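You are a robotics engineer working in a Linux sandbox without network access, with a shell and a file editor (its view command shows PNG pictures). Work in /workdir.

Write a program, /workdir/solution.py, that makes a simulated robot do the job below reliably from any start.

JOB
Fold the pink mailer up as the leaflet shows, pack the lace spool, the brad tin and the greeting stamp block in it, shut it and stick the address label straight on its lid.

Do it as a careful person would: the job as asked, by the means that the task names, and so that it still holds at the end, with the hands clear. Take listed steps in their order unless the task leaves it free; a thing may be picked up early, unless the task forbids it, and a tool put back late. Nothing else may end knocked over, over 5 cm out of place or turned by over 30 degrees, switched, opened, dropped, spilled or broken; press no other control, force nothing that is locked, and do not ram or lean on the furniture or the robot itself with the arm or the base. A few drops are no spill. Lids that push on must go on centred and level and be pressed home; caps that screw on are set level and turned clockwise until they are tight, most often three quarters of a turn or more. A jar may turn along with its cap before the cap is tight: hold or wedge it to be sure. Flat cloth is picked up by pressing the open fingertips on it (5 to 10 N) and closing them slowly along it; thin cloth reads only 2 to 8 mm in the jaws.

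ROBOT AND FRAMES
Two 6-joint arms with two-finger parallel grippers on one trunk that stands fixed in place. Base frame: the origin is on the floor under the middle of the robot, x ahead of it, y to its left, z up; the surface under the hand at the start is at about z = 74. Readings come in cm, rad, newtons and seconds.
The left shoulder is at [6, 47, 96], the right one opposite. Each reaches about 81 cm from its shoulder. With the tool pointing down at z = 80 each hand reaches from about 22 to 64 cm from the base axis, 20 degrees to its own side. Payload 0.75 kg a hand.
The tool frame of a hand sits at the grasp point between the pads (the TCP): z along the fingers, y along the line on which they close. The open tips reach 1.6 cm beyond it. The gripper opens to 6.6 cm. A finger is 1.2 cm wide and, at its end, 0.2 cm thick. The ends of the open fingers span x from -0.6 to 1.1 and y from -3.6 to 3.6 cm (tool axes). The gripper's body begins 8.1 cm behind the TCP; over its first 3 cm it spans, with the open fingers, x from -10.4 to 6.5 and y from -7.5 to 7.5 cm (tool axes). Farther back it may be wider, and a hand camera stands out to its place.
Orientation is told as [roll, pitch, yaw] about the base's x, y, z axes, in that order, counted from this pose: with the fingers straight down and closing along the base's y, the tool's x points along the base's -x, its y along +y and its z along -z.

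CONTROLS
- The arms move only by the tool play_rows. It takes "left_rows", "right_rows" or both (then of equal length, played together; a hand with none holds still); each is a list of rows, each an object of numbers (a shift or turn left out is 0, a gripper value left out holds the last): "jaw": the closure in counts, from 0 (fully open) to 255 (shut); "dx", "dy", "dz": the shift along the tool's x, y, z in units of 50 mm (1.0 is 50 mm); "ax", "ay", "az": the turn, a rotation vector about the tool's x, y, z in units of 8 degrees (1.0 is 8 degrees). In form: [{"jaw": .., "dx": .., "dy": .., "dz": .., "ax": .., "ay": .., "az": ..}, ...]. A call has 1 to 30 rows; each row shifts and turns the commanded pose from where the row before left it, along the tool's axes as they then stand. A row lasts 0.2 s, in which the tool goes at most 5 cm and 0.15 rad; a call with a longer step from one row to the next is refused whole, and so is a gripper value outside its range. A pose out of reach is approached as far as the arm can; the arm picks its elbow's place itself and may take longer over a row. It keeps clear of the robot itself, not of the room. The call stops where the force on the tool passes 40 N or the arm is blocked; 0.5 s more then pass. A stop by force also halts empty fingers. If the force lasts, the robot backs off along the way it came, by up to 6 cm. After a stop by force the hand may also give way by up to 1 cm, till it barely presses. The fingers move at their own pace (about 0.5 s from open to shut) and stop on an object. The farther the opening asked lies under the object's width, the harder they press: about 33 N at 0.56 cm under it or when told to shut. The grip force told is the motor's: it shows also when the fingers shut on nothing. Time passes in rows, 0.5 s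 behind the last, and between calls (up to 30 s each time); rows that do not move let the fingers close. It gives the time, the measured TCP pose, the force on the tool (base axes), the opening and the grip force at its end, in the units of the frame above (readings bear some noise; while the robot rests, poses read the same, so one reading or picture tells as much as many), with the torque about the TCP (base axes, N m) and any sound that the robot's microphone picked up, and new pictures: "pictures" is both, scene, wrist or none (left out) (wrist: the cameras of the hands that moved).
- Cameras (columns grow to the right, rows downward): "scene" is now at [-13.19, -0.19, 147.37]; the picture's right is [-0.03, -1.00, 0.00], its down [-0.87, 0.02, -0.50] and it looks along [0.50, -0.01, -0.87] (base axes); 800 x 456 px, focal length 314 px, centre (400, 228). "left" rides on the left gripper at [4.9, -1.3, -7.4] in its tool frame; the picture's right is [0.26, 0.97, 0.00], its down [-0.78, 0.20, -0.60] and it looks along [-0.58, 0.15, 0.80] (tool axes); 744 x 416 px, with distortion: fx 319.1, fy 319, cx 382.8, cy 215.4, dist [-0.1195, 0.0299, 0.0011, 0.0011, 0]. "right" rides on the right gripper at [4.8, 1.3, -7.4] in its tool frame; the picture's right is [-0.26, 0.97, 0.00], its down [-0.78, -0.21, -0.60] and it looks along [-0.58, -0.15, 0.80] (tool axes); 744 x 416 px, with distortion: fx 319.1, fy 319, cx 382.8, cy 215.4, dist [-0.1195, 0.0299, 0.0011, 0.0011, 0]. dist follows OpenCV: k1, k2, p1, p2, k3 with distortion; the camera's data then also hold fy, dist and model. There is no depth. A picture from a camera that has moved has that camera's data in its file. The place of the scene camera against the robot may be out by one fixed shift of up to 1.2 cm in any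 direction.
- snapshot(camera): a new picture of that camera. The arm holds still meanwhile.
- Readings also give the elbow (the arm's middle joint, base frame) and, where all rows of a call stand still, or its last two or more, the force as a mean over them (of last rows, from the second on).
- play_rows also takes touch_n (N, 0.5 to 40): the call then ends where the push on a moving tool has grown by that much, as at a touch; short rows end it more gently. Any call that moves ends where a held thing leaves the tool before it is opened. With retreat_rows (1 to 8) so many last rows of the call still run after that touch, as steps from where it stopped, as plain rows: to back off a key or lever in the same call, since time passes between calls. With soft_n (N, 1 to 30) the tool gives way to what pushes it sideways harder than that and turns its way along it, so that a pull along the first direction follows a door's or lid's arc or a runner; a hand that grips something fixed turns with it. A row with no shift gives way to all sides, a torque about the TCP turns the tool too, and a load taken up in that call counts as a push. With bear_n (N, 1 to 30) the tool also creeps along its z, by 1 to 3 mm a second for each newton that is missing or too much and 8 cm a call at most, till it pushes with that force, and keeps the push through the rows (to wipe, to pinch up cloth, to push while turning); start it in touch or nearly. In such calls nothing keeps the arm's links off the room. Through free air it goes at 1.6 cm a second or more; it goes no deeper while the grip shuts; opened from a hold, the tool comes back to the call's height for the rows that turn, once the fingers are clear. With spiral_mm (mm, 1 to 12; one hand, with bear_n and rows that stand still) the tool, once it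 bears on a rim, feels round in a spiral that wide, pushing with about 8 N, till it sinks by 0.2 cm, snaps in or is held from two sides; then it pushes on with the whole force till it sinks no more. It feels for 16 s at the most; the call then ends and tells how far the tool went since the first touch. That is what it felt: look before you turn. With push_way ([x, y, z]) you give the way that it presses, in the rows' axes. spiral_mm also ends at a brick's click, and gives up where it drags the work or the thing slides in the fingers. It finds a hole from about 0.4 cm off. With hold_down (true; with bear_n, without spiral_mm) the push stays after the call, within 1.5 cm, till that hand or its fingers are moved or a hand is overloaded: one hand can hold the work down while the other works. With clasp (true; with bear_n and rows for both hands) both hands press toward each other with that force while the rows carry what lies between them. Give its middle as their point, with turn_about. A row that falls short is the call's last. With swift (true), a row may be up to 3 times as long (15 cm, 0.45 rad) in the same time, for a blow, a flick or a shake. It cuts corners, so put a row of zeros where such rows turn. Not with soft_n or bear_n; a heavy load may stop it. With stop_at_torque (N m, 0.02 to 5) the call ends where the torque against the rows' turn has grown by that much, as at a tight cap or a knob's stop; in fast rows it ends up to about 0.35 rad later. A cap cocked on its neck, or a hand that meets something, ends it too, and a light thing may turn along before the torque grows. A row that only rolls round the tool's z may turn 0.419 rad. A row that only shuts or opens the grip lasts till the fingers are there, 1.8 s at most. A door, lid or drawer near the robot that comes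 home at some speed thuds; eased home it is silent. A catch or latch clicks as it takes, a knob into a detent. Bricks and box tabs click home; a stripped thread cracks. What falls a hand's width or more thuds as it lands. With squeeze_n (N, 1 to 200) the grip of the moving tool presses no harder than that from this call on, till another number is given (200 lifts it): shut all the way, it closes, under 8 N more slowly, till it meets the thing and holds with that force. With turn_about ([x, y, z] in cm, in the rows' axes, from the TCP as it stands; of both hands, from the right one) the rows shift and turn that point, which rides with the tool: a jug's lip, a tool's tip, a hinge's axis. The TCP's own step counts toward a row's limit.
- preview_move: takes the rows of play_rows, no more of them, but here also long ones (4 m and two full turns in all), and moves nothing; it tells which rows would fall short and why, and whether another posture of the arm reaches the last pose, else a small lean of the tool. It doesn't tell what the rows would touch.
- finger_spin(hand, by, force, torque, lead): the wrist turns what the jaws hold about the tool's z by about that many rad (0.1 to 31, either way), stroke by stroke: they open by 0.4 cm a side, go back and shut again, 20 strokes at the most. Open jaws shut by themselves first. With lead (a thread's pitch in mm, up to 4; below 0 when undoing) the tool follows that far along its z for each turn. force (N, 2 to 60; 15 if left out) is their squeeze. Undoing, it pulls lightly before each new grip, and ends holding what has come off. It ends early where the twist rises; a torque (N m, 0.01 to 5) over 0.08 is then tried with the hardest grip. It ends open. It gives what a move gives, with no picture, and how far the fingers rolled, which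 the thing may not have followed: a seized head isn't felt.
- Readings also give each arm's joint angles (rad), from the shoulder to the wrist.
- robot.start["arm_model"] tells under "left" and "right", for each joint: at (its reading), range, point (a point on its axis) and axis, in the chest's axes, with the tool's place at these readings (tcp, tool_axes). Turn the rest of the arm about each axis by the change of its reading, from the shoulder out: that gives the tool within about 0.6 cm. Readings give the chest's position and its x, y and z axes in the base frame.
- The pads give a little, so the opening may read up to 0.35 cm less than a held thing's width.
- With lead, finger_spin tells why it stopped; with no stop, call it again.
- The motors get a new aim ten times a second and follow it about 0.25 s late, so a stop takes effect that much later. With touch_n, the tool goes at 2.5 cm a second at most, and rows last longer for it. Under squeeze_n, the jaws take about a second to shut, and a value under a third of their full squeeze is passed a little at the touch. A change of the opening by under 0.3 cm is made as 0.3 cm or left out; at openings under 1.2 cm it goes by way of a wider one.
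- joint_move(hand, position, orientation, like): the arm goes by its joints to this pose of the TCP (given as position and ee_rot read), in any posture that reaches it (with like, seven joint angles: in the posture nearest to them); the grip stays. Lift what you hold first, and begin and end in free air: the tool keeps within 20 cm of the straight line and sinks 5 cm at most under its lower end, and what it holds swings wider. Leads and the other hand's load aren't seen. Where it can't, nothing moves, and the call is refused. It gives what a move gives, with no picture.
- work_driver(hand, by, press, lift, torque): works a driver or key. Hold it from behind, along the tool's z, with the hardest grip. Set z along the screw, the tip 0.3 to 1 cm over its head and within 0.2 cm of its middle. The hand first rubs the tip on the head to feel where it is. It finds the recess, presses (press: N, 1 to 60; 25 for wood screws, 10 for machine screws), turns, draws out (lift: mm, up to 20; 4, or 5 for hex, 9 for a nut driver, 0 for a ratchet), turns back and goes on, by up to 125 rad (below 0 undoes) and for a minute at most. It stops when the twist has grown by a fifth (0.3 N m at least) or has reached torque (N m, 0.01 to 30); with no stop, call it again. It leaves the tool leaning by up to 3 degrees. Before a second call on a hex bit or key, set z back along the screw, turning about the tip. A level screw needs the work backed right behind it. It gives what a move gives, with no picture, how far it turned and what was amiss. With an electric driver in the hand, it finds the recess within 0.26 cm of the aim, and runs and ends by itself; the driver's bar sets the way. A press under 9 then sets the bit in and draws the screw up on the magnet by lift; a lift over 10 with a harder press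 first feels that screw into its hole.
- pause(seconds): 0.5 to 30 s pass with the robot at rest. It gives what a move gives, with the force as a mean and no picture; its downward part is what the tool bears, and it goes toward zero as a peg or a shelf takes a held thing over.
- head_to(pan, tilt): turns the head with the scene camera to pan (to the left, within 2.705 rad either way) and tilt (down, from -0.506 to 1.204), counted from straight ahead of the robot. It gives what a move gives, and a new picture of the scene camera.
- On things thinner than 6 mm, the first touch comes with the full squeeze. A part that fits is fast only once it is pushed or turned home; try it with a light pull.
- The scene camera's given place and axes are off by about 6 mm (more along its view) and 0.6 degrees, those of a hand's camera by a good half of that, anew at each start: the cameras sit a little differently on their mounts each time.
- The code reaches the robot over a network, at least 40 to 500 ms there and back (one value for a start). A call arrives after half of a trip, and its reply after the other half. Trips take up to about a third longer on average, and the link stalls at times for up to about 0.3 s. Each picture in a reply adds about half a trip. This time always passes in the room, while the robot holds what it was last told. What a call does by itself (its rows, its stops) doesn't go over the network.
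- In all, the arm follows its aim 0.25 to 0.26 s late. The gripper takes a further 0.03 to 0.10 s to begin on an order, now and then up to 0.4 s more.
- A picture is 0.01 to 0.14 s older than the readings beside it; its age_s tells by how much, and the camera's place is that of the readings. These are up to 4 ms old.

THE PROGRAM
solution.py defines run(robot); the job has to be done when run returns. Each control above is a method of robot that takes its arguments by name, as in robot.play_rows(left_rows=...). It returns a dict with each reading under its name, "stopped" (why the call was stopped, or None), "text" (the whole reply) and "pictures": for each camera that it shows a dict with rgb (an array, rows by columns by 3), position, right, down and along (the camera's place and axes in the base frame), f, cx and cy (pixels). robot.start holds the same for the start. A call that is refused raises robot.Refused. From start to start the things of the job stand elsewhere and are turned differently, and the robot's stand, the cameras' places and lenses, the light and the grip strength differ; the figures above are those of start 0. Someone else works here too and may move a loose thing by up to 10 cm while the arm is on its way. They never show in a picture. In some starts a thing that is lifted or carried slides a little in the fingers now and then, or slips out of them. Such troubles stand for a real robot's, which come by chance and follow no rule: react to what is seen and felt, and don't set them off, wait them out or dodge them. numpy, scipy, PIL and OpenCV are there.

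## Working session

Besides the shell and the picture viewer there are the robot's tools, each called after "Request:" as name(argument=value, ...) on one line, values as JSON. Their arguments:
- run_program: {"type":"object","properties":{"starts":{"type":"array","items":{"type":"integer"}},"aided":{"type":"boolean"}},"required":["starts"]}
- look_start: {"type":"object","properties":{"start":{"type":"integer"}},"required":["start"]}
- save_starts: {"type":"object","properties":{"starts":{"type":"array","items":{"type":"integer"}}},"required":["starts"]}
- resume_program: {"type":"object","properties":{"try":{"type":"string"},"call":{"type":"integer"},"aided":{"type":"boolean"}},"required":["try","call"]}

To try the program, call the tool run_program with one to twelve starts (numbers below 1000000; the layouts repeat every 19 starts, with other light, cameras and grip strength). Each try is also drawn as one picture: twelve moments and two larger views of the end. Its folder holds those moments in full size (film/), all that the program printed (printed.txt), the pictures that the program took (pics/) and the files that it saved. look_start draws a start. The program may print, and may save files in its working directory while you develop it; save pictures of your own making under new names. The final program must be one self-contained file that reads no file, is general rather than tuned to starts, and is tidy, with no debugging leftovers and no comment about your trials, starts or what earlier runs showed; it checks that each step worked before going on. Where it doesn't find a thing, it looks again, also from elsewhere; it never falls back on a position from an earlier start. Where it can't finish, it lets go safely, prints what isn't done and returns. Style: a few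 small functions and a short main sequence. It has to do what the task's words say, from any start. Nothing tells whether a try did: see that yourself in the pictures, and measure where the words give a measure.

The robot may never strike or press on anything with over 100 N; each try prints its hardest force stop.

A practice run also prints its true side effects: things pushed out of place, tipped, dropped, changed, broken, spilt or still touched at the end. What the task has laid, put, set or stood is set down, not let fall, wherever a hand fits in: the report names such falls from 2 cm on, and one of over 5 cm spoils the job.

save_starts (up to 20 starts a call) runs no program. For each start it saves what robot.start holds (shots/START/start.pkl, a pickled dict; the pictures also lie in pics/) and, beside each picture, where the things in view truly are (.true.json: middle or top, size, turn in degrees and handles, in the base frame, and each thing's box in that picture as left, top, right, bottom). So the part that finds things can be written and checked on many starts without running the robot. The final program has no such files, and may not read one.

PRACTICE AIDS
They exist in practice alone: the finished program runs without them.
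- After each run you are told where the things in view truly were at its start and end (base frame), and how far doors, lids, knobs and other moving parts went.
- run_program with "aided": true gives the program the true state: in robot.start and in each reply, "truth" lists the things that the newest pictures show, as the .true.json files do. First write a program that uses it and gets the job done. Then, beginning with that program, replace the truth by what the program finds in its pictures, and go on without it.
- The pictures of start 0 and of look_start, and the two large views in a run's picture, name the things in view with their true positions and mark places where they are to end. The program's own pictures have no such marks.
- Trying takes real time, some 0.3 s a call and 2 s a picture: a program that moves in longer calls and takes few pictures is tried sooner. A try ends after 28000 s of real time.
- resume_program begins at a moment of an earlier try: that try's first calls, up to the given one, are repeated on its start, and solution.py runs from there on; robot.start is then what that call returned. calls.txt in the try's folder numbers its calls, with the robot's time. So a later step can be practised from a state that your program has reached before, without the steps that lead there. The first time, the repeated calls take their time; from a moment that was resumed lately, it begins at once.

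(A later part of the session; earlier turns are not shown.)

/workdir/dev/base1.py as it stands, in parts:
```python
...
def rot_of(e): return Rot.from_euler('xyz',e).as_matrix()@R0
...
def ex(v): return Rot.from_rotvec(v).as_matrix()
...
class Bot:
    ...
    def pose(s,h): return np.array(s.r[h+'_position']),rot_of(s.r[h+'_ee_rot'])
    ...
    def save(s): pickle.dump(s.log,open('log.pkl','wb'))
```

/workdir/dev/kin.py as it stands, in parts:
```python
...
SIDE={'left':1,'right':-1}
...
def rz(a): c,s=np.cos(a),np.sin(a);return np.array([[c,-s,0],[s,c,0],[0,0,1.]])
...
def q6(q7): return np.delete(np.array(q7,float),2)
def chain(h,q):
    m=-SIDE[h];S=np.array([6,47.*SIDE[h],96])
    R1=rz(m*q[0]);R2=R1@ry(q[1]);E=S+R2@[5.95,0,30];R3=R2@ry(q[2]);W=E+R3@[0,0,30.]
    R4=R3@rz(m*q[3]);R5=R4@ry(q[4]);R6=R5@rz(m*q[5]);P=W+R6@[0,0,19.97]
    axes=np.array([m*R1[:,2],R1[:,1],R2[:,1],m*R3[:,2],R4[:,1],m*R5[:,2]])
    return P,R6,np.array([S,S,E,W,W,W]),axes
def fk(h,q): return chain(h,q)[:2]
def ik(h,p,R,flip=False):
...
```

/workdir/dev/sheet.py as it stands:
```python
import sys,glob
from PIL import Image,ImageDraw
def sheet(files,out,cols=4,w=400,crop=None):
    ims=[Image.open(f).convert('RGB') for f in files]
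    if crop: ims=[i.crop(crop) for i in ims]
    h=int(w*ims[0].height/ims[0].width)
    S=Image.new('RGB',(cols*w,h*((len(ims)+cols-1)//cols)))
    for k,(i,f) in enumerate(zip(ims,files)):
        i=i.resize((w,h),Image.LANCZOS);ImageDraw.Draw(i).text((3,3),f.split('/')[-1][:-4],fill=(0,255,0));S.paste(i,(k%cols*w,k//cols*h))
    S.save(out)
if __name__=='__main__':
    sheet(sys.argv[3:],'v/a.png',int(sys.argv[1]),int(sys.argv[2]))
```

View /workdir/v/a.png

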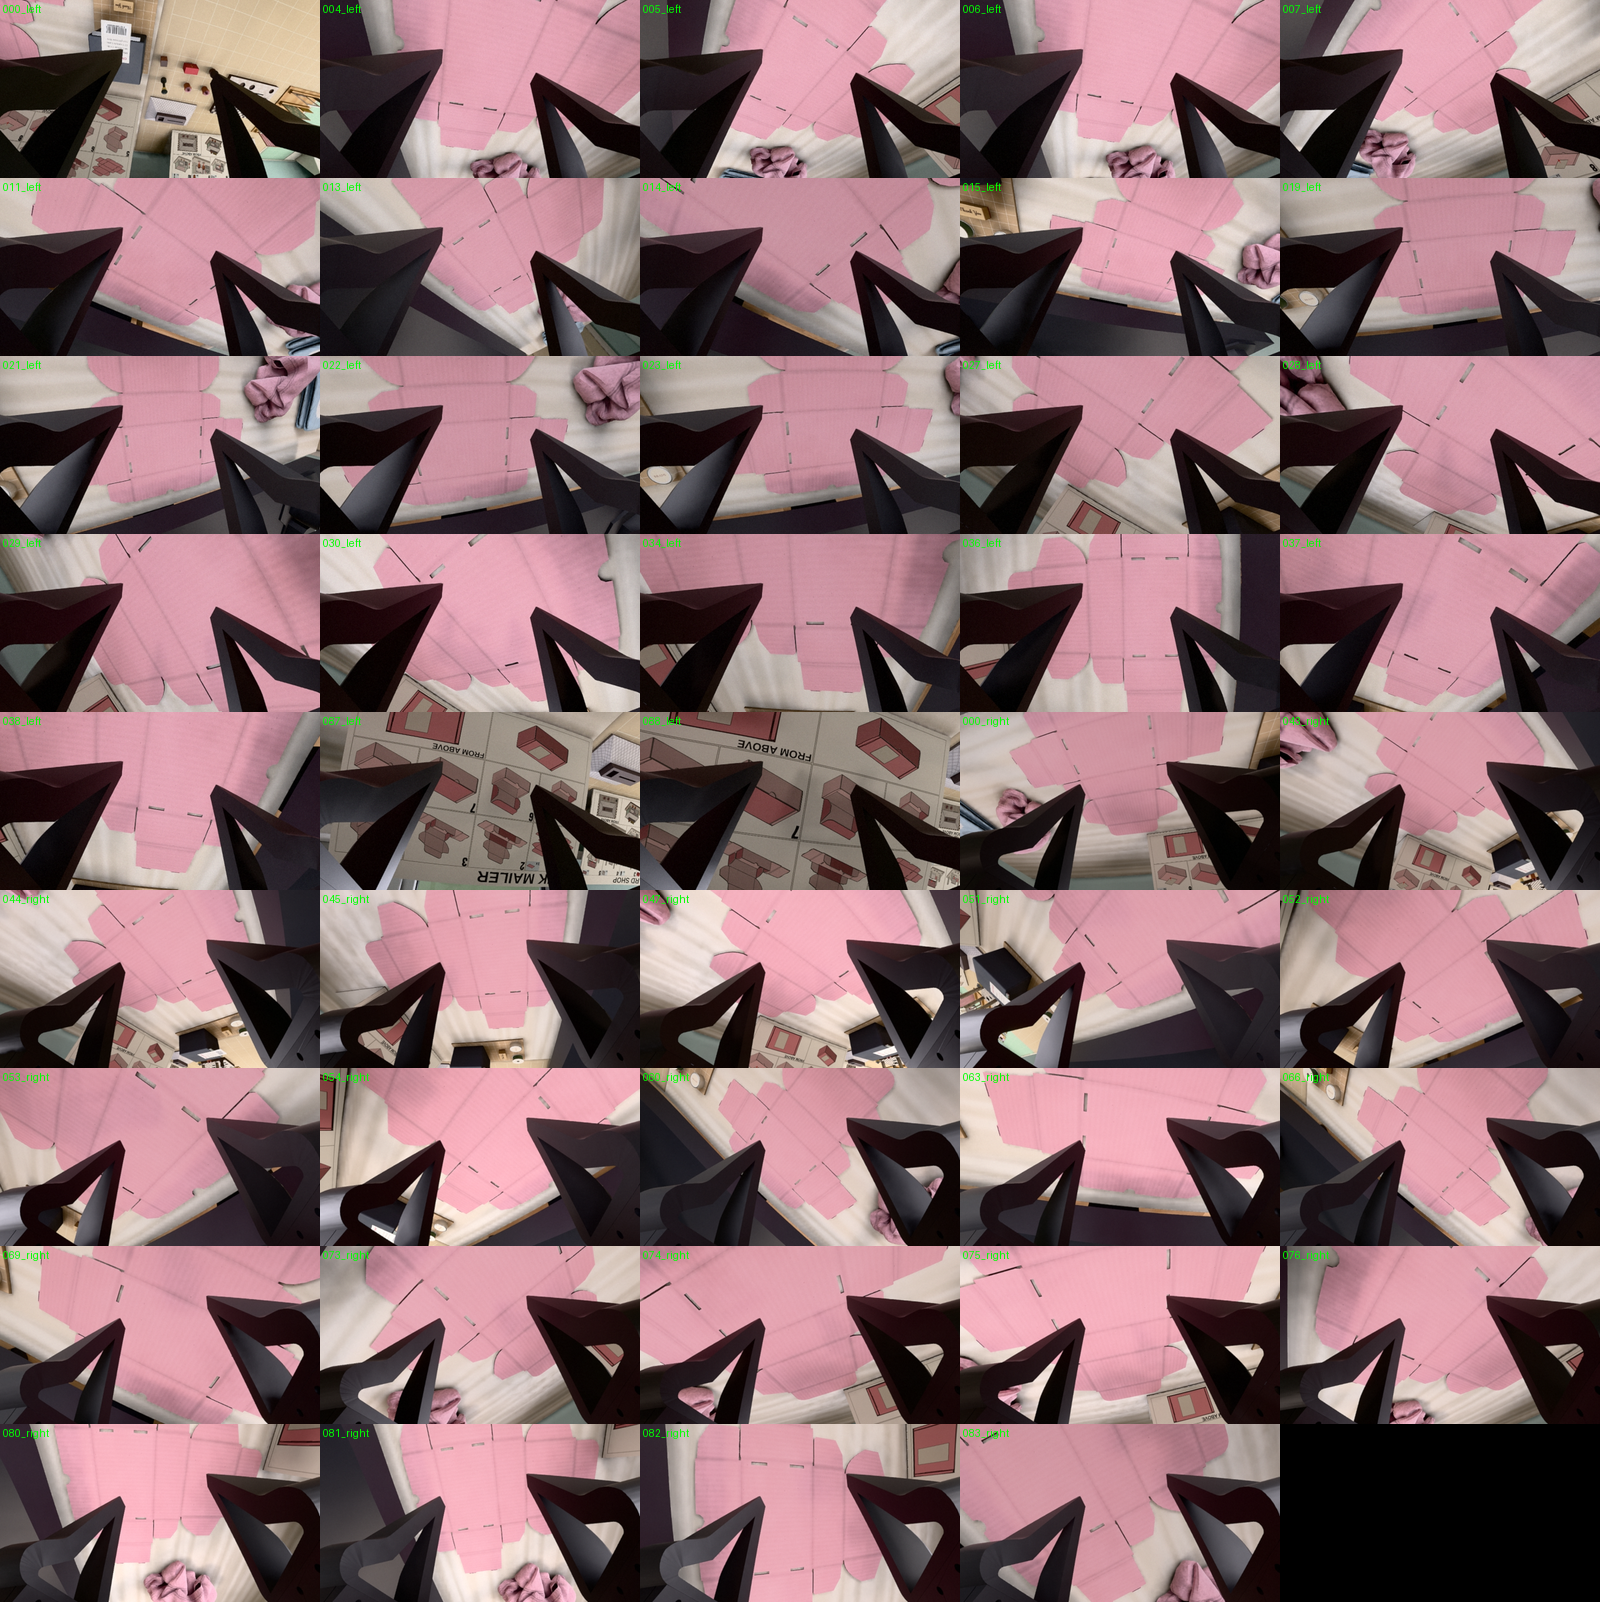

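```bash
cd /workdir; cat > dev/cam.py <<'EOF'
import cv2
def cam_axes(c): return np.column_stack([c['right'],c['down'],c['along']])
def project(c,P,pose=None):
    p,R=(c['position'],cam_axes(c)) if pose is None else pose
    X=(np.asarray(P,float)-p)@R;z=np.maximum(X[...,2],1e-3);x,y=X[...,0]/z,X[...,1]/z
    r2=x*x+y*y
    if 'dist' in c:
        k1,k2,p1,p2,k3=c['dist'];g=1+r2*(k1+r2*(k2+r2*k3))
        x,y=x*g+2*p1*x*y+p2*(r2+2*x*x),y*g+p1*(r2+2*y*y)+2*p2*x*y
    return np.stack([c['f']*x+c['cx'],c.get('fy',c['f'])*y+c['cy']],-1)
def rays(c,uv,pose=None):
    R=cam_axes(c) if pose is None else pose[1]
    K=np.array([[c['f'],0,c['cx']],[0,c.get('fy',c['f']),c['cy']],[0,0,1]])
    n=cv2.undistortPointsIter(np.asarray(uv,float).reshape(-1,1,2),K,np.array(c.get('dist',np.zeros(5)),float),None,None,(3,30,1e-9))[:,0]
    return np.column_stack([n,np.ones(len(n))])@R.T
EOF
cat > dev/all.py <<'EOF'
for f in ('kin','base1','cam'): exec(open(f'/workdir/dev/{f}.py').read())
from PIL import Image
def loadpics(run):
    L=pickle.load(open(f'/workdir/runs/{run}/log.pkl','rb'));out=[]
    for e in L:
        for n,c in (e['r'].get('pictures') or {}).items(): out.append((n,c,e['r']))
    return out
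EOF
cat > dev/t3.py <<'EOF'
exec(open('dev/all.py').read())
P=loadpics('003_start3')
c0=np.array([31.2,-2.5,74.25]);Rb=rz(np.radians(-91.7))
s=16
X,Y=np.meshgrid(np.arange(-25*s,25*s)/s,np.arange(31*s,-14*s,-1)/s)
G=np.stack([X,Y,0*X],-1)@Rb.T+c0
ims=[]
for k in (5,7,17,20):
    n,c,r=P[k];uv=project(c,G).astype(np.float32);print(n)
    im=cv2.remap(c['rgb'],uv[...,0],uv[...,1],cv2.INTER_CUBIC)
    for x in (-9.3,9.3): im[:,int((x+25)*s)]=(0,160,0)
    for y in (-5.65,5.65,12.0): im[int((31-y)*s)]=(0,160,0)
    ims.append(im)
Image.fromarray(np.vstack([np.hstack(ims[:2]),np.hstack(ims[2:])])).save('v/a.png')
import json,glob
T={}
for f in glob.glob('shots/*/pics/000_scene.true.json')+glob.glob('shots/*/pics/000_[lr]*.true.json'):
    th=json.load(open(f))['things'];m=th[0]
    ax=[t['axis'] for t in th if t['name']=='pink mailer back wall']
    Rb=rz(np.radians(m['yaw']))
    for t in th:
        if 'pivot' in t: T.setdefault(t['name'],[]).append(np.r_[(np.array(t['pivot'])-m['centre'])@Rb,(np.array(t['centre'])-m['centre'])@Rb,t['shut_open'],(np.array(t.get('handles',[m['centre']])[0])-m['centre'])@Rb])
for k in sorted(T): print(k,len(T[k]),np.mean(T[k],0))
EOF
python3 dev/t3.py
```

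```text
left
left
left
scene
pink mailer back wall 54 [-0.02  5.66  0.   -0.02  8.81  0.   90.    0.    0.    0.    0.  ]
pink mailer front wall 54 [-0.02 -5.65  0.    0.   -8.78  0.   90.    0.    0.    0.    0.  ]
pink mailer left back ear 54 [ -9.01   8.85   0.   -11.53   8.65   0.    90.     0.   -13.45   8.25   0.  ]
pink mailer left front ear 36 [ -8.99  -8.87   0.   -11.5   -8.66   0.    90.     0.   -13.44  -8.3    0.  ]
pink mailer left inner wall 33 [-16.3    0.02   0.   -19.42   0.01   0.    90.     0.   -21.76   0.01   0.  ]
pink mailer left lid wing 42 [ -8.25  17.25   0.   -10.57  17.45   0.    90.     0.   -12.84  18.57   0.  ]
pink mailer left outer wall 57 [ -9.34  -0.     0.   -12.51  -0.01   0.    90.     0.     0.     0.     0.  ]
pink mailer left wall top 45 [-15.64  -0.02   0.   -15.99  -0.02   0.    90.     0.     0.     0.     0.  ]
pink mailer lid 39 [-0.02 11.94  0.   -0.02 17.44  0.   90.    0.    0.    0.    0.  ]
pink mailer right back ear 39 [ 8.96  8.87  0.   11.46  8.69  0.   90.    0.   13.41  8.28  0.  ]
pink mailer right front ear 3 [ 9.01 -8.79  0.   11.51 -8.6   0.   90.    0.   13.49 -8.13  0.  ]
pink mailer right lid wing 15 [ 8.19 17.27  0.   10.51 17.46  0.   90.    0.   12.78 18.6   0.  ]
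pink mailer right outer wall 33 [ 9.32  0.01  0.   12.49  0.02  0.   90.    0.    0.    0.    0.  ]
pink mailer right wall top 3 [15.69  0.01  0.   15.98 -0.05  0.   90.    0.    0.    0.    0.  ]
pink mailer tuck flap 3 [ 0.2  22.94  0.    0.2  25.75  0.   90.    0.    0.24 27.75  0.  ]
```

View /workdir/v/a.png

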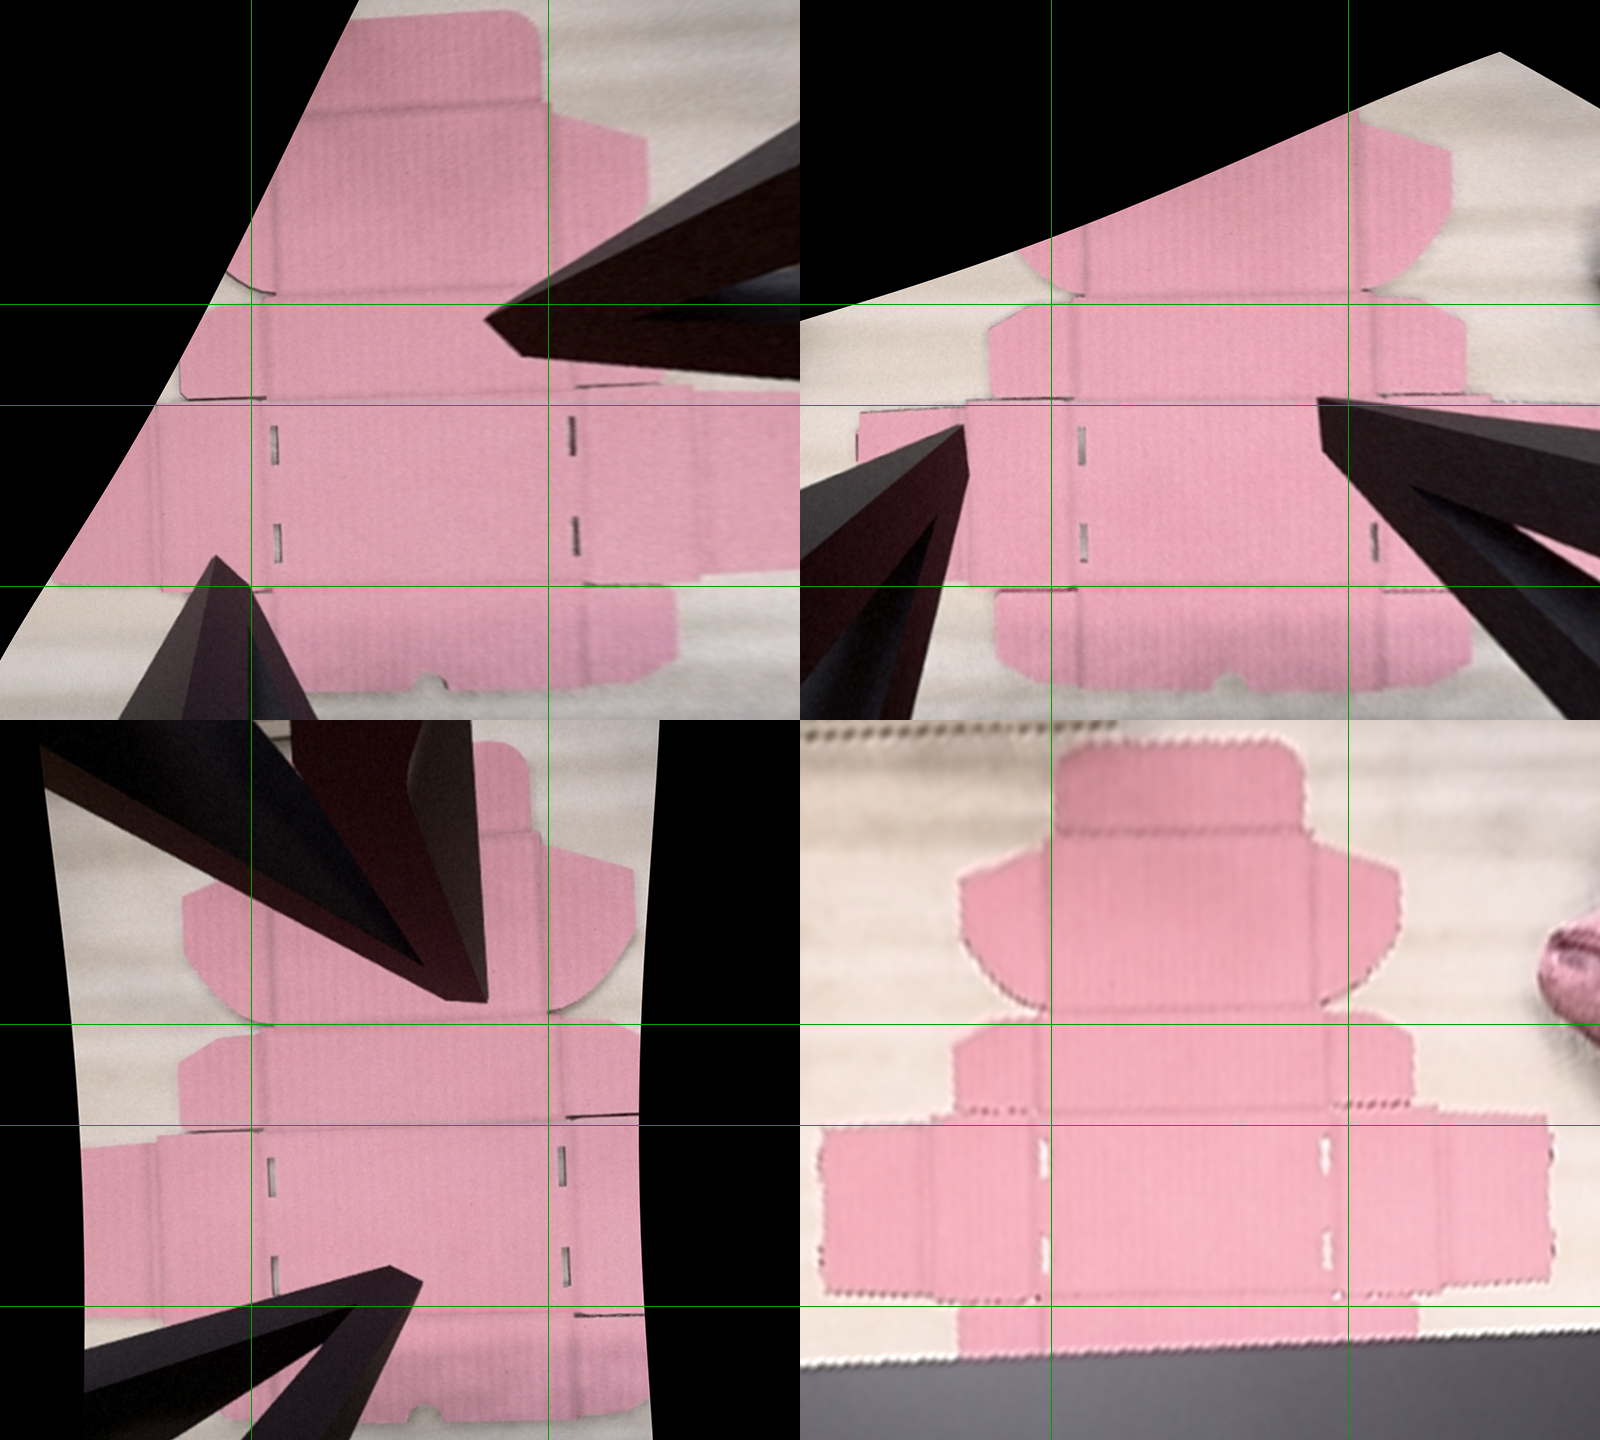

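```bash
cd /workdir; cat > dev/fit0.py <<'EOF'
from scipy.optimize import least_squares
from scipy.ndimage import map_coordinates
HALF=[(0,-10.9),(.7,-11.2),(1.,-11.9),(9,-11.9),(12.4,-11.6),(14.75,-10.4),(14.75,-5.85),None,(14.9,-5.65),(15.65,-5.65),None,(15.7,-5.3),(22.4,-5.25),None,(22.4,-1.8),(22.4,1.8),None,(22.4,5.25),(15.7,5.3),None,(14.75,5.85),(14.75,10.4),(12.4,11.6),(10,11.8),None,(10,12.7),(11.5,13.9),(13,15.8),(13.9,18),(13.9,20.9),(8.22,22.4),None,(7.75,23),(7.75,26.6),(7.2,28),(5.75,28.6),(0,28.6)]
def outline(half,step=.4):
    P=[];N=[]
    for a,b in zip(half,half[1:]):
        if a is None or b is None: continue
        a,b=np.array(a,float),np.array(b,float);L=np.linalg.norm(b-a);n=max(1,int(L/step));d=(b-a)/L
        for k in range(n):
            p=a+(b-a)*(k+.5)/n
            for s in(1,-1): P.append([s*p[0],p[1],0]);N.append([s*d[1],-d[0],0])
    return np.array(P),np.array(N)
def pinkness(rgb):
    a=cv2.GaussianBlur(rgb.astype(np.float32),(0,0),.8);s=a.sum(2)+30
    return (a[...,0]+a[...,2]-2*a[...,1])/s, a.max(2)
def match(c,pk,val,P,N,pose,reach):
    u=project(c,P,pose);n=project(c,P+.1*N,pose)-u;n/=np.linalg.norm(n,axis=1)[:,None]+1e-9
    t=np.arange(-reach-4,reach+4.1);S=u[:,None]+n[:,None]*t[None,:,None]
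    H,W=pk.shape;ins=(S[...,0]>1)&(S[...,0]<W-2)&(S[...,1]>1)&(S[...,1]<H-2)
    a=map_coordinates(pk,[S[...,1],S[...,0]],order=1);v=map_coordinates(val,[S[...,1],S[...,0]],order=1)*ins
    g=a[:,3:-5]-a[:,5:-3];ok=(v[:,:-8]>110)&(v[:,8:]>110)&(a[:,:-8]>.08)&(a[:,8:]<.05)
    gg=g*ok*np.exp(-.5*(t[4:-4]/reach)**2);k=np.clip(gg.argmax(1),1,g.shape[1]-2);i=np.arange(len(k))
    good=gg[i,k]>.012
    den=g[i,k-1]-2*g[i,k]+g[i,k+1];off=np.clip(.5*(g[i,k-1]-g[i,k+1])/np.minimum(den,-1e-6),-1,1)
    return good,u+n*(t[4:-4][k]+off)[:,None],n
def fitcam(c,P,N):
    pk,val=pinkness(c['rgb']);p0,Rc=c['position'],cam_axes(c);x=np.zeros(6)
    pose=lambda x:(p0+x[:3],ex(x[3:])@Rc)
    for reach in (40,30,20,12,8,5,4,4):
        g,q,n=match(c,pk,val,P,N,pose(x),reach)
        f=lambda x:np.r_[((project(c,P[g],pose(x))-q[g])*n[g]).sum(1)/max(1,reach/6),x[:3]/1.,x[3:]/.05]
        o=least_squares(f,x,loss='cauchy',f_scale=1.);x=o.x
    cov=np.linalg.inv(o.jac.T@o.jac)
    return pose(x),x,g.sum(),np.median(abs(o.fun[:-6])),(P[g],q[g],n[g]),np.sqrt(np.diag(cov))
EOF
cat > dev/t4.py <<'EOF'
exec(open('dev/all.py').read());exec(open('dev/fit0.py').read())
s=30
X,Y=np.meshgrid(np.arange(-1*s,24*s)/s,np.arange(30*s,-13*s,-1)/s)
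acc=0;wt=1e-9
for run,c0,yaw in(('003_start3',[31.2,-2.5,74.25],-91.7),('003_start0',[31.5,-7.0,74.25],-53.8)):
    Rb=rz(np.radians(yaw));P,N=outline(HALF);P=P@Rb.T+c0;N=N@Rb.T;res=[]
    for n,c,r in loadpics(run)[:-2]:
        pose,x,cnt,med,obs,sd=fitcam(c,P,N)
        if n!='scene':
            pt,Rt=np.array(r[n+'_position']),rot_of(r[n+'_ee_rot'])
            dt=pose[0]+ex(x[3:])@(pt-c['position'])-pt
            if run=='003_start3': print(n[0],cnt,'%.2f'%med,'dTCP',dt,'rot',np.degrees(x[3:]).round(1),'sd',sd[:3].max().round(2),q6(r[n+'_joint angles']))
        res.append((n,c,r,pose,cnt,med,obs,sd))
        if n!='scene' and med<.7 and cnt>80:
          for sg in(1,-1):
            G=np.stack([sg*X,Y,0*X],-1)@Rb.T+c0;uv=project(c,G,pose).astype(np.float32)
            im=cv2.remap(c['rgb'],uv[...,0],uv[...,1],cv2.INTER_LINEAR).astype(float)
            D=G-pose[0];d=np.linalg.norm(D,axis=2);w=cv2.erode(cv2.morphologyEx((im.max(2)>110).astype(np.uint8),cv2.MORPH_CLOSE,np.ones((15,15))),np.ones((15,15)))*(D[...,2]/d)**4/d**4*((D@pose[1][:,2])/d>.5)*1e4
            acc=acc+im*w[...,None];wt=wt+w
    pickle.dump(res,open(f'v/{run}.fit','wb'))
im=(acc/wt[...,None]).clip(0,255).astype(np.uint8)
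for k in range(0,24): im[::4,(k+1)*s]=(0,120,0) if k%5 else (0,0,255)
for k in range(-12,30): im[(30-k)*s,::4]=(0,120,0) if k%5 else (0,0,255)
Image.fromarray(im).save('v/a.png')
EOF
python3 dev/t4.py
```

```text
l 113 0.42 dTCP [ 0.17 -0.4  -0.43] rot [ 1.5 -0.4 -1.9] sd 0.12 [ 1.09  0.7   1.22  0.01  1.19 -0.5 ]
l 172 0.64 dTCP [ 0.01 -0.2  -0.52] rot [ 1.8 -1.4 -1.5] sd 0.09 [ 1.06  0.46  1.5   0.01  1.12 -0.19]
l 128 0.72 dTCP [ 0.17 -0.11 -0.5 ] rot [ 1.1 -0.4 -1.7] sd 0.09 [ 1.09  0.67  1.25  0.02  1.15 -0.47]
l 185 0.76 dTCP [ 0.55  0.04 -0.46] rot [ 1.2 -0.5 -1.5] sd 0.2 [ 1.11  0.53  1.26 -0.03  1.33  0.15]
l 152 0.65 dTCP [-0.46  0.39 -0.39] rot [ 1.2 -0.5 -1. ] sd 0.09 [ 0.92  0.73  1.11  0.01  1.27 -1.83]
l 196 0.68 dTCP [-0.01 -0.13 -0.58] rot [ 1.6 -0.1 -1.6] sd 0.1 [ 0.96  0.23  1.75 -0.08  0.92 -1.35]
l 105 0.75 dTCP [-1.24  0.26 -0.78] rot [-0.1 -3.   1.1] sd 0.15 [ 1.14  0.98  0.78 -0.02  1.36 -1.52]
l 216 0.72 dTCP [-0.53  1.09 -0.06] rot [ 1.2 -0.8 -1. ] sd 0.2 [ 0.82  0.68  0.91  0.03  1.5  -2.25]
l 167 0.72 dTCP [-0.46  0.53  0.25] rot [ 2.6 -2.  -1.9] sd 0.11 [ 0.95  0.73  1.01 -0.02  1.24 -2.53]
l 186 0.63 dTCP [-0.26  0.42 -0.35] rot [ 2.4 -1.1 -1.9] sd 0.1 [ 0.93  0.34  1.58 -0.05  0.71 -2.44]
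l 165 0.66 dTCP [-0.36  0.49 -0.29] rot [ 1.5 -1.4 -1. ] sd 0.09 [ 1.02  0.75  0.96 -0.07  1.11 -2.36]
l 167 0.72 dTCP [-0.47  0.68  0.03] rot [ 2.1 -2.1 -1.8] sd 0.11 [ 0.94  0.49  1.45 -0.05  0.93 -2.46]
l 141 0.77 dTCP [ 0.78  0.38 -0.05] rot [ 1.7  0.9 -2.4] sd 0.07 [0.93 0.44 1.66 0.2  0.77 1.08]
l 160 0.53 dTCP [ 0.71  0.43 -0.06] rot [ 1.9 -0.2 -1.7] sd 0.13 [ 1.19  0.96  0.75 -0.04  1.2   1.47]
l 127 0.47 dTCP [ 0.35  0.   -0.05] rot [ 2.2  0.7 -2.3] sd 0.21 [1.06 0.55 1.72 0.23 0.27 1.5 ]
l 67 0.30 dTCP [ 0.06  0.22 -1.3 ] rot [-0.8 -3.5 -0.1] sd 0.13 [ 1.22  0.86  1.04 -0.12  1.07  1.97]
l 90 0.45 dTCP [ 0.96  1.43 -0.57] rot [ 0.4  0.7 -0.2] sd 0.1 [1.01 0.63 1.42 0.04 0.86 2.25]
l 176 0.78 dTCP [-0.12  0.3  -0.73] rot [ 2.  -1.4 -2.3] sd 0.09 [0.92 0.52 1.44 0.47 0.74 1.93]
l 107 0.71 dTCP [1.78 1.81 0.03] rot [-0.1  1.5  1.8] sd 0.16 [ 1.12  1.07  0.61 -0.06  1.36  2.9 ]
l 100 0.41 dTCP [ 0.83  1.43 -0.44] rot [ 0.4  0.2 -0.2] sd 0.37 [1.02 0.67 1.29 0.08 0.98 2.48]
r 198 1.05 dTCP [0.23 0.66 0.77] rot [-3.1 -3.   0.3] sd 0.22 [1.05 0.34 1.51 0.   1.24 0.17]
r 182 0.53 dTCP [0.05 0.17 0.14] rot [-2.1 -3.6  1.4] sd 0.13 [ 1.03  0.25  1.76  0.01  1.   -0.15]
r 202 0.64 dTCP [ 0.53 -0.19  0.27] rot [-1.6 -2.6  1.3] sd 0.1 [ 0.96  0.36  1.56  0.01  1.19 -0.67]
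r 175 0.99 dTCP [0.03 0.83 0.75] rot [-3.1 -2.6  0.6] sd 0.21 [ 1.03  0.37  1.67 -0.02  0.98  0.13]
r 116 0.56 dTCP [-0.8  -0.14 -0.48] rot [ 2.  -3.7  0.9] sd 0.27 [ 1.15  0.41  1.77 -0.23  0.62 -1.27]
r 164 0.51 dTCP [ 0.07 -0.2   0.26] rot [-2.3 -3.1  0.5] sd 0.08 [ 0.81  0.6   1.3   0.02  1.17 -1.84]
r 94 0.52 dTCP [2.43 1.82 2.12] rot [-7.2  0.3  7.5] sd 0.19 [ 1.03  0.41  1.88 -0.08  0.69 -1.25]
r 146 0.53 dTCP [-0.25 -0.19  0.02] rot [-1.4 -3.5 -0.1] sd 0.13 [ 0.89  0.63  1.22 -0.    1.21 -1.59]
r 232 0.82 dTCP [-0.23 -0.23  0.09] rot [-2.9 -2.5  0.5] sd 0.13 [0.66 0.46 1.28 0.39 1.09 2.77]
r 130 0.48 dTCP [-0.23 -0.12  0.29] rot [-2.3 -4.6  0.7] sd 0.09 [ 1.06  0.74  1.14 -0.02  1.19 -2.46]
r 222 0.75 dTCP [-0.27 -0.12  0.09] rot [-3.2 -2.6  0.4] sd 0.11 [0.66 0.58 1.19 0.42 1.11 2.85]
r 111 0.41 dTCP [-0.38  0.04  0.09] rot [-2.1 -3.   1.9] sd 0.07 [ 0.98  0.57  1.56  0.02  0.65 -2.75]
r 161 0.68 dTCP [ 0.11 -0.17  0.69] rot [-1.6 -1.7  2.3] sd 0.09 [1.   0.31 1.88 0.09 0.67 1.41]
r 114 0.45 dTCP [0.41 0.14 0.09] rot [-2.1 -3.   1.1] sd 0.34 [1.07 0.71 1.25 0.02 1.04 1.24]
r 150 0.41 dTCP [ 0.34  0.3  -0.03] rot [-2.6 -3.1  1. ] sd 0.13 [1.06 0.59 1.41 0.09 1.01 0.98]
r 146 0.76 dTCP [0.73 0.01 0.32] rot [-2.1 -2.7  0.5] sd 0.07 [ 1.11  0.78  1.11 -0.01  1.2   1.79]
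r 168 0.61 dTCP [ 0.03 -0.12  0.11] rot [-2.5 -3.6  0.2] sd 0.13 [0.96 0.61 1.09 0.08 1.24 2.22]
r 170 0.71 dTCP [0.33 0.3  0.04] rot [-3.6 -2.8  0.7] sd 0.15 [1.   0.51 1.25 0.12 1.12 2.44]
r 158 0.74 dTCP [-0.88  0.24 -0.1 ] rot [-1.8 -3.4  2.3] sd 0.09 [1.03 0.38 1.83 0.21 0.28 2.15]
r 107 0.55 dTCP [-0.21  0.23  0.12] rot [-2.1 -2.2  1.9] sd 0.08 [ 0.88  0.42  1.76 -0.08  0.53  2.78]
```

View /workdir/v/a.png

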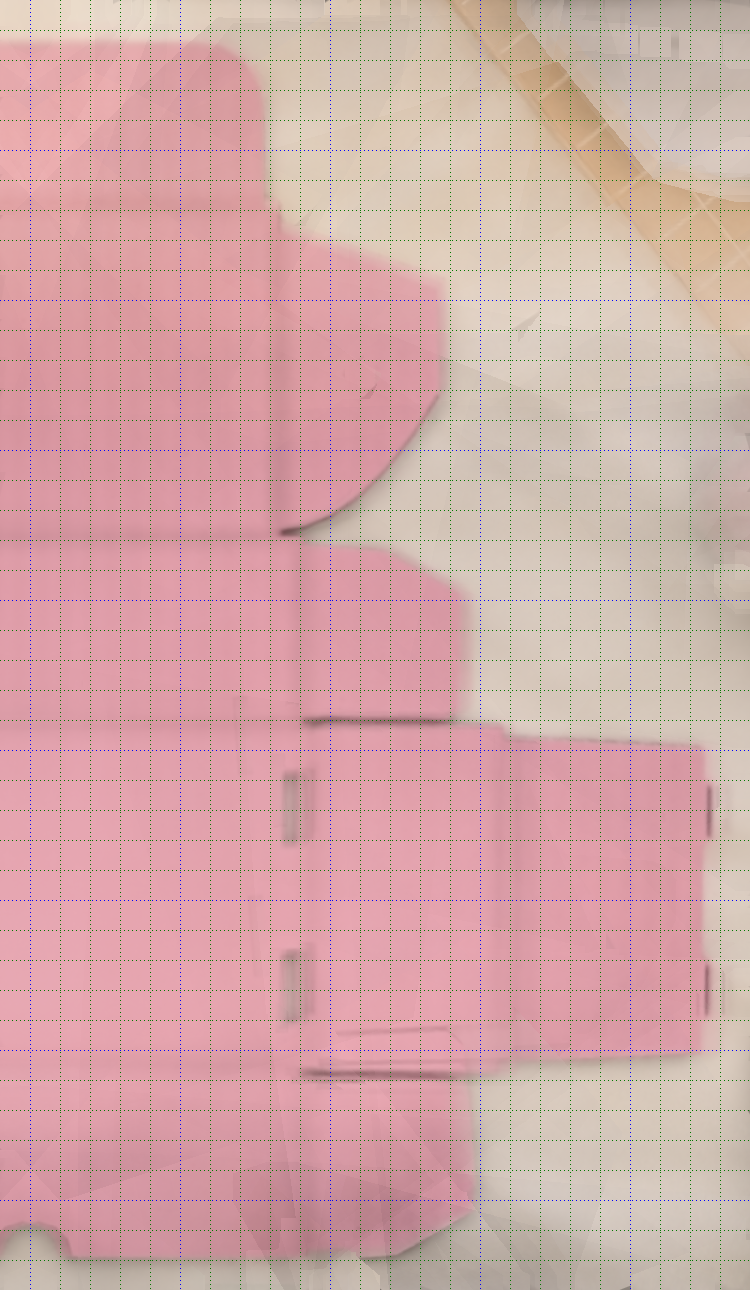

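```bash
cd /workdir; cat > dev/t5.py <<'EOF'
exec(open('dev/all.py').read());exec(open('dev/fit0.py').read())
g0=dict(fy=11.9,ey=11.75,ecx=12.1,ex_=14.6,ecy=10.3,ix=22.45,iy0=5.35,iy1=5.15,w1x=10.2,w1y=12.7,w2x=12.,w2y=14.4,wx=13.8,w3y=17.,w4y=20.4,w5y=22.2,tx=7.8,ty=28.45,sx=8.65,sy0=1.8,sy1=4.15,sl=5.88)
def half(g):
    globals().update({'g_'+k:v for k,v in g.items()})
    return [(1.5,-g_fy),(8.8,-g_fy),None,(9.2,-g_ey),(g_ecx,-g_ey),(g_ex_,-g_ecy),(g_ex_,-6.8),None,(16.4,-g_iy0),(g_ix,-g_iy1),None,(g_ix,-1.6),(g_ix,1.6),None,(g_ix,g_iy1),(16.4,g_iy0),None,(g_ex_,6.8),(g_ex_,g_ecy),(g_ecx,g_ey),(10.5,g_ey),None,(g_w1x,g_w1y),(g_w2x,g_w2y),(g_wx,g_w3y),(g_wx,g_w4y),(8.4,g_w5y),None,(g_tx,23.3),(g_tx,26.4),None,(5.6,g_ty),(0,g_ty)]
CNT={}
def outl(g):
    P=[];N=[];hf=half(g)
    for i,(a,b) in enumerate(zip(hf,hf[1:])):
        if a is None or b is None: continue
        a,b=np.array(a,float),np.array(b,float);L=np.linalg.norm(b-a);n=CNT.setdefault(i,max(1,int(L/.4)));d=(b-a)/L
        p=a+np.outer((np.arange(n)+.5)/n,b-a)
        for s in(1,-1): P.append(np.c_[s*p[:,0],p[:,1],0*p[:,0]]);N.append(np.tile([s*d[1],-d[0],0],(n,1)))
    return np.vstack(P),np.vstack(N)
def grav(h,q):
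    P,R,pts,ax=chain(h,q);S,E,W=pts[0],pts[2],pts[3]
    m=[((S+E)/2,.8,1),((E+W)/2,.7,2),(W+R[:,2]*8,.9,5)]
    return np.array([sum(np.cross(c-pts[j],[0,0,-9.81*k])@ax[j]/100 for c,k,l in m if l>=j) for j in range(6)])
def campose(h,c,r,x):
    q=q6(r[h+'_joint angles']);pt,Rt=np.array(r[h+'_position']),rot_of(r[h+'_ee_rot'])
    p0,Ra=fk(h,q);p1,R1=fk(h,q+x[:6]+x[12:18]*grav(h,q));D=R1@Ra.T
    pc=Rt.T@(c['position']-pt)+x[6:9];Rc=ex(x[9:12])@Rt.T@cam_axes(c)
    return pt+p1-p0+D@Rt@pc+x[18:21],D@Rt@Rc
if __name__=='__main__':
  runs=(('003_start3',[31.2,-2.5,74.25],-91.7),('003_start0',[31.5,-7.0,74.25],-53.8))
  keys=list(g0)[:18];G=np.array([g0[k] for k in keys])
  sig=np.r_[[.05]*6,[.3]*3,[.01]*3,[.01]*6,[.5]*3]
  X=np.zeros((2,2,21));Bx=np.zeros((2,3));data=[]
  for i,(run,c0,yaw) in enumerate(runs):
    for n,c,r,pose,cnt,med,obs,sd in pickle.load(open(f'v/{run}.fit','rb')):
        if n!='scene': data.append([i,n,c,r,pose,pinkness(c['rgb'])])
  def place(i,P,b): return P@rz(np.radians(runs[i][2])+b[2]).T+runs[i][1]+[b[0],b[1],0]
  for it,reach in enumerate((6,8,5,4)):
    P,N=outl({**g0,**dict(zip(keys,G))});obs=[]
    for i,n,c,r,pose,(pk,val) in data:
        if it: pose=campose(n,c,r,X[i,int(n=='right')])
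        Pw=place(i,P,Bx[i]);obs.append(match(c,pk,val,Pw,place(i,P+N,Bx[i])-Pw,pose,reach))
    def un(v): return v[:84].reshape(2,2,21),v[84:90].reshape(2,3),v[90:]
    def f(v,split=False):
        X,Bx,G=un(v);P,N=outl({**g0,**dict(zip(keys,G))});Pw=[place(i,P,Bx[i]) for i in(0,1)];out=[]
        for (i,n,c,r,_,_),(g,q,nn) in zip(data,obs):
            out.append(((project(c,Pw[i][g],campose(n,c,r,X[i,int(n=='right')]))-q[g])*nn[g]).sum(1))
        if split: return out
        return np.r_[np.concatenate(out)*.5,(X/sig).ravel(),(Bx/[.03,.03,.005]).ravel(),(G-[g0[k] for k in keys])/.3]
    o=least_squares(f,np.r_[X.ravel(),Bx.ravel(),G],loss='soft_l1',f_scale=.7,max_nfev=6,x_scale=np.r_[np.tile(sig,4),[.03,.03,.005]*2,[.3]*18]);X,Bx,G=un(o.x)
    print(it,np.array([np.median(abs(a)) for a in f(o.x,True)]).round(1))
  print(dict(zip(keys,G.round(2).tolist())),Bx)
  for x in X.reshape(4,21): print('dq',np.degrees(x[:6]),'cam',x[6:9],np.degrees(x[9:12]),'comp',np.degrees(x[12:18]),'base',x[18:])
  pickle.dump((X,Bx,G,keys),open('v/ba.pkl','wb'))
EOF
time python3 dev/t5.py
```

```text
0 [ 3.5  3.2  2.4  3.2  3.3  3.2  3.1  4.1  4.8  2.7  1.7  4.1  2.9  9.4  6.  12.  10.9  4.8  8.1 10.2  2.7  3.4  3.3  4.3 12.4  4.3 14.6  4.9  5.7  5.5  6.9  7.4  2.5
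  5.   4.   5.6  5.8  5.1  6.8  3.8  5.2  3.   0.8  2.8  1.4  3.4  5.4  4.7  3.   7.   2.5  2.4  2.8  2.2  2.1  2.1  4.6  2.4  2.6  3.1  1.1  0.7  1.7  1.   2.7  2.1
  1.8  1.9  1.9  2.1  1.3  2.2  1.9  3.6  3.4  3.   1.7  1.1  1.1  1.7]
1 [2.8 1.9 2.6 1.1 1.3 1.7 1.5 1.6 1.7 2.  1.7 2.2 1.6 3.8 2.2 3.6 1.8 2.2 1.1 2.2 1.6 1.4 1.4 1.7 2.2 3.1 2.6 2.5 1.3 1.2 1.6 1.7 1.2 1.7 1.3 1.7 1.1 1.2 1.5 1.5 0.6 0.6
 0.6 0.8 0.7 0.4 0.5 0.9 0.5 1.6 0.7 1.3 1.3 0.7 0.9 1.1 0.7 0.7 0.7 0.5 0.7 0.7 0.6 0.5 0.7 0.6 0.8 0.7 0.5 0.7 0.5 0.5 0.2 0.6 0.9 0.5 0.5 0.6 0.5 0.5]
2 [0.9 0.8 1.1 0.6 0.8 0.9 1.1 0.8 0.5 0.5 0.6 1.  0.9 1.1 1.1 1.1 1.4 0.6 0.9 0.7 0.6 0.7 0.6 0.8 0.8 1.4 0.7 1.  0.6 0.6 0.5 0.8 1.  0.5 0.5 0.7 0.4 0.4 0.9 0.6 0.4 0.6
 0.3 0.5 0.5 0.2 0.4 0.5 0.3 0.5 0.4 0.6 0.6 0.4 0.4 0.6 0.5 0.5 0.2 0.3 0.8 0.4 0.3 0.4 0.3 0.5 0.3 0.3 0.4 0.3 0.5 0.5 0.2 0.3 0.7 0.3 0.4 0.3 0.5 0.4]
3 [0.3 0.2 0.3 0.3 0.4 0.4 0.6 0.3 0.5 0.2 0.2 0.8 0.3 0.4 0.4 0.5 0.4 0.2 0.5 0.4 0.4 0.4 0.5 0.4 0.5 1.  0.9 0.5 0.4 0.3 0.5 0.5 0.8 0.6 0.5 0.5 0.2 0.3 0.7 0.4 0.3 0.4
 0.2 0.4 0.4 0.2 0.2 0.2 0.2 0.3 0.5 0.5 0.3 0.3 0.1 0.6 0.5 0.3 0.2 0.3 0.6 0.4 0.3 0.3 0.2 0.2 0.2 0.2 0.2 0.2 0.3 0.5 0.2 0.2 0.8 0.2 0.4 0.2 0.3 0.4]
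{'fy': 11.99, 'ey': 11.63, 'ecx': 11.8, 'ex_': 14.27, 'ecy': 10.15, 'ix': 22.47, 'iy0': 5.4, 'iy1': 5.11, 'w1x': 10.22, 'w1y': 12.81, 'w2x': 12.1, 'w2y': 14.55, 'wx': 13.62, 'w3y': 16.92, 'w4y': 20.38, 'w5y': 22.24, 'tx': 7.76, 'ty': 28.6} [[-0. -0.  0.]
 [-0. -0.  0.]]
dq [ 0.24  0.35 -0.49 -1.3   1.42 -0.74] cam [-0.45 -0.17  0.38] [-0.17 -0.11  0.06] comp [0.   0.   0.05 0.27 0.1  0.  ] base [ 0.23 -0.14  0.09]
dq [ 0.94  0.1   0.05 -4.01  0.18  1.08] cam [-0.11  0.02 -0.54] [-0.05  0.01  0.06] comp [ 0.    0.03 -0.07 -0.46 -0.41  0.  ] base [-0.08  0.24 -0.21]
dq [ 0.65  0.38 -0.72 -1.28 -0.49  1.16] cam [0.11 0.14 0.06] [ 0.03  0.35 -0.08] comp [-0.   -0.03  0.22  0.25  0.13 -0.  ] base [0.03 0.21 0.16]
dq [-0.65 -1.01  1.09  1.18 -0.42 -0.8 ] cam [ 0.04 -0.07  0.11] [ 0.48 -0.21 -0.05] comp [ 0.    0.07 -0.04  0.34  0.1  -0.  ] base [0.04 0.09 0.07]
real	0m57.471s
user	1m0.257s
sys	0m0.472s
```

```bash
cd /workdir
sed -i 's/for it,reach in enumerate((6,8,5,4)):/for it,reach in enumerate((6,8,5,4,4,3,3)):/; s/max_nfev=6/max_nfev=12/; s/print(it,np.array(\[np.median(abs(a)) for a in f(o.x,True)\]).round(1))/print(it,np.array([np.median(abs(a)) for a in f(o.x,True)]).mean())/' dev/t5.py; time python3 dev/t5.py
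```

```text
0 0.7312664176542251
1 0.3773172865685363
2 0.3437847574337648
3 0.3331479625206969
4 0.33150844916609995
5 0.3316712444365287
6 0.3309625889869352
{'fy': 11.98, 'ey': 11.66, 'ecx': 11.63, 'ex_': 14.26, 'ecy': 10.17, 'ix': 22.45, 'iy0': 5.4, 'iy1': 5.11, 'w1x': 10.58, 'w1y': 13.04, 'w2x': 12.51, 'w2y': 15.09, 'wx': 13.6, 'w3y': 16.9, 'w4y': 20.37, 'w5y': 22.22, 'tx': 7.75, 'ty': 28.57} [[-0. -0.  0.]
 [-0. -0.  0.]]
dq [ 0.3   0.13 -0.17 -1.3   1.44 -0.69] cam [-0.45 -0.17  0.47] [-0.17 -0.17  0.08] comp [ 0.    0.02 -0.02  0.26  0.21 -0.  ] base [ 0.27 -0.11  0.07]
dq [ 0.97  0.16  0.05 -4.03  0.21  1.1 ] cam [-0.11  0.01 -0.58] [-0.07 -0.    0.05] comp [-0.    0.02 -0.07 -0.61 -0.53  0.  ] base [-0.06  0.24 -0.3 ]
dq [ 0.64  0.43 -0.77 -1.27 -0.46  1.12] cam [0.09 0.14 0.05] [ 0.03  0.35 -0.09] comp [ 0.   -0.04  0.22  0.21  0.08  0.  ] base [0.02 0.21 0.14]
dq [-0.62 -1.    1.07  1.16 -0.44 -0.76] cam [ 0.02 -0.08  0.13] [ 0.47 -0.19 -0.04] comp [ 0.    0.07 -0.04  0.43  0.08  0.  ] base [0.06 0.08 0.1 ]
real	2m5.231s
user	2m11.326s
sys	0m0.656s
```

```bash
cd /workdir; cat > dev/t6.py <<'EOF'
exec(open('dev/all.py').read())
exec(open('dev/t5.py').read().split("if __name__")[0].split('\n',1)[1])
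for run in('003_start3','003_start0'):
  L=pickle.load(open(f'runs/{run}/log.pkl','rb'))
  for h in SIDE:
    D=[];prev=None
    for e in L:
        q=q6(e['r'][h+'_joint angles']);qc=ik(h,*e['cmd'][h])
        if h in e['hands'] and prev is not None and qc is not None and q[4]>0: D.append((qc-prev,q-qc,grav(h,q)))
        prev=qc
    D=np.array(D);print(run,h,len(D))
    for j in range(6):
        m=abs(D[:,0,j])>.04;A=np.c_[np.sign(D[m,0,j]),D[m,2,j],np.ones(m.sum())];b=np.degrees(D[m,1,j])
        x=np.linalg.lstsq(A,b,rcond=None)[0];print('  j',j,m.sum(),'sign,grav,const',x,'res %.2f'%np.std(A@x-b),'max %.2f'%abs(A@x-b).max())
EOF
python3 dev/t6.py
```

```text
003_start3 left 33
  j 0 25 sign,grav,const [-0.11  0.    0.01] res 0.17 max 0.54
  j 1 29 sign,grav,const [-1.06  0.22 -0.87] res 0.27 max 0.52
  j 2 27 sign,grav,const [-0.52  0.3  -1.17] res 0.48 max 1.20
  j 3 20 sign,grav,const [-0.28  2.69 -0.84] res 0.63 max 2.51
  j 4 27 sign,grav,const [-0.31  0.57  0.15] res 0.37 max 0.81
  j 5 31 sign,grav,const [-0.23  0.    0.25] res 0.33 max 1.00
003_start3 right 35
  j 0 25 sign,grav,const [ 0.05  0.   -0.06] res 0.16 max 0.32
  j 1 28 sign,grav,const [-0.81  0.15 -1.02] res 0.33 max 0.73
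  j 2 27 sign,grav,const [-0.44  0.44 -1.35] res 0.49 max 1.11
  j 3 25 sign,grav,const [-0.12 -1.58  0.31] res 0.31 max 0.90
  j 4 26 sign,grav,const [-0.23  0.94 -0.29] res 0.35 max 0.71
  j 5 35 sign,grav,const [-0.28  0.   -0.31] res 0.39 max 0.97
003_start0 left 33
  j 0 23 sign,grav,const [-0.05  0.    0.05] res 0.20 max 0.71
  j 1 27 sign,grav,const [-0.87  0.2  -0.74] res 0.17 max 0.30
  j 2 27 sign,grav,const [-0.4   0.03 -0.38] res 0.31 max 0.56
  j 3 23 sign,grav,const [-0.08  2.21 -0.44] res 0.24 max 0.54
  j 4 28 sign,grav,const [-0.38 -0.12  0.25] res 0.22 max 0.54
  j 5 32 sign,grav,const [-0.26 -0.    0.06] res 0.23 max 0.49
003_start0 right 33
  j 0 18 sign,grav,const [ 0.03  0.   -0.16] res 0.22 max 0.73
  j 1 28 sign,grav,const [-0.79  0.18 -1.22] res 0.12 max 0.27
  j 2 21 sign,grav,const [-0.44  0.6  -2.09] res 0.27 max 0.53
  j 3 21 sign,grav,const [-0.13 -2.03  0.21] res 0.29 max 0.93
  j 4 28 sign,grav,const [-0.3   0.5   0.05] res 0.23 max 0.56
  j 5 31 sign,grav,const [-0.1   0.   -0.27] res 0.38 max 1.62
```

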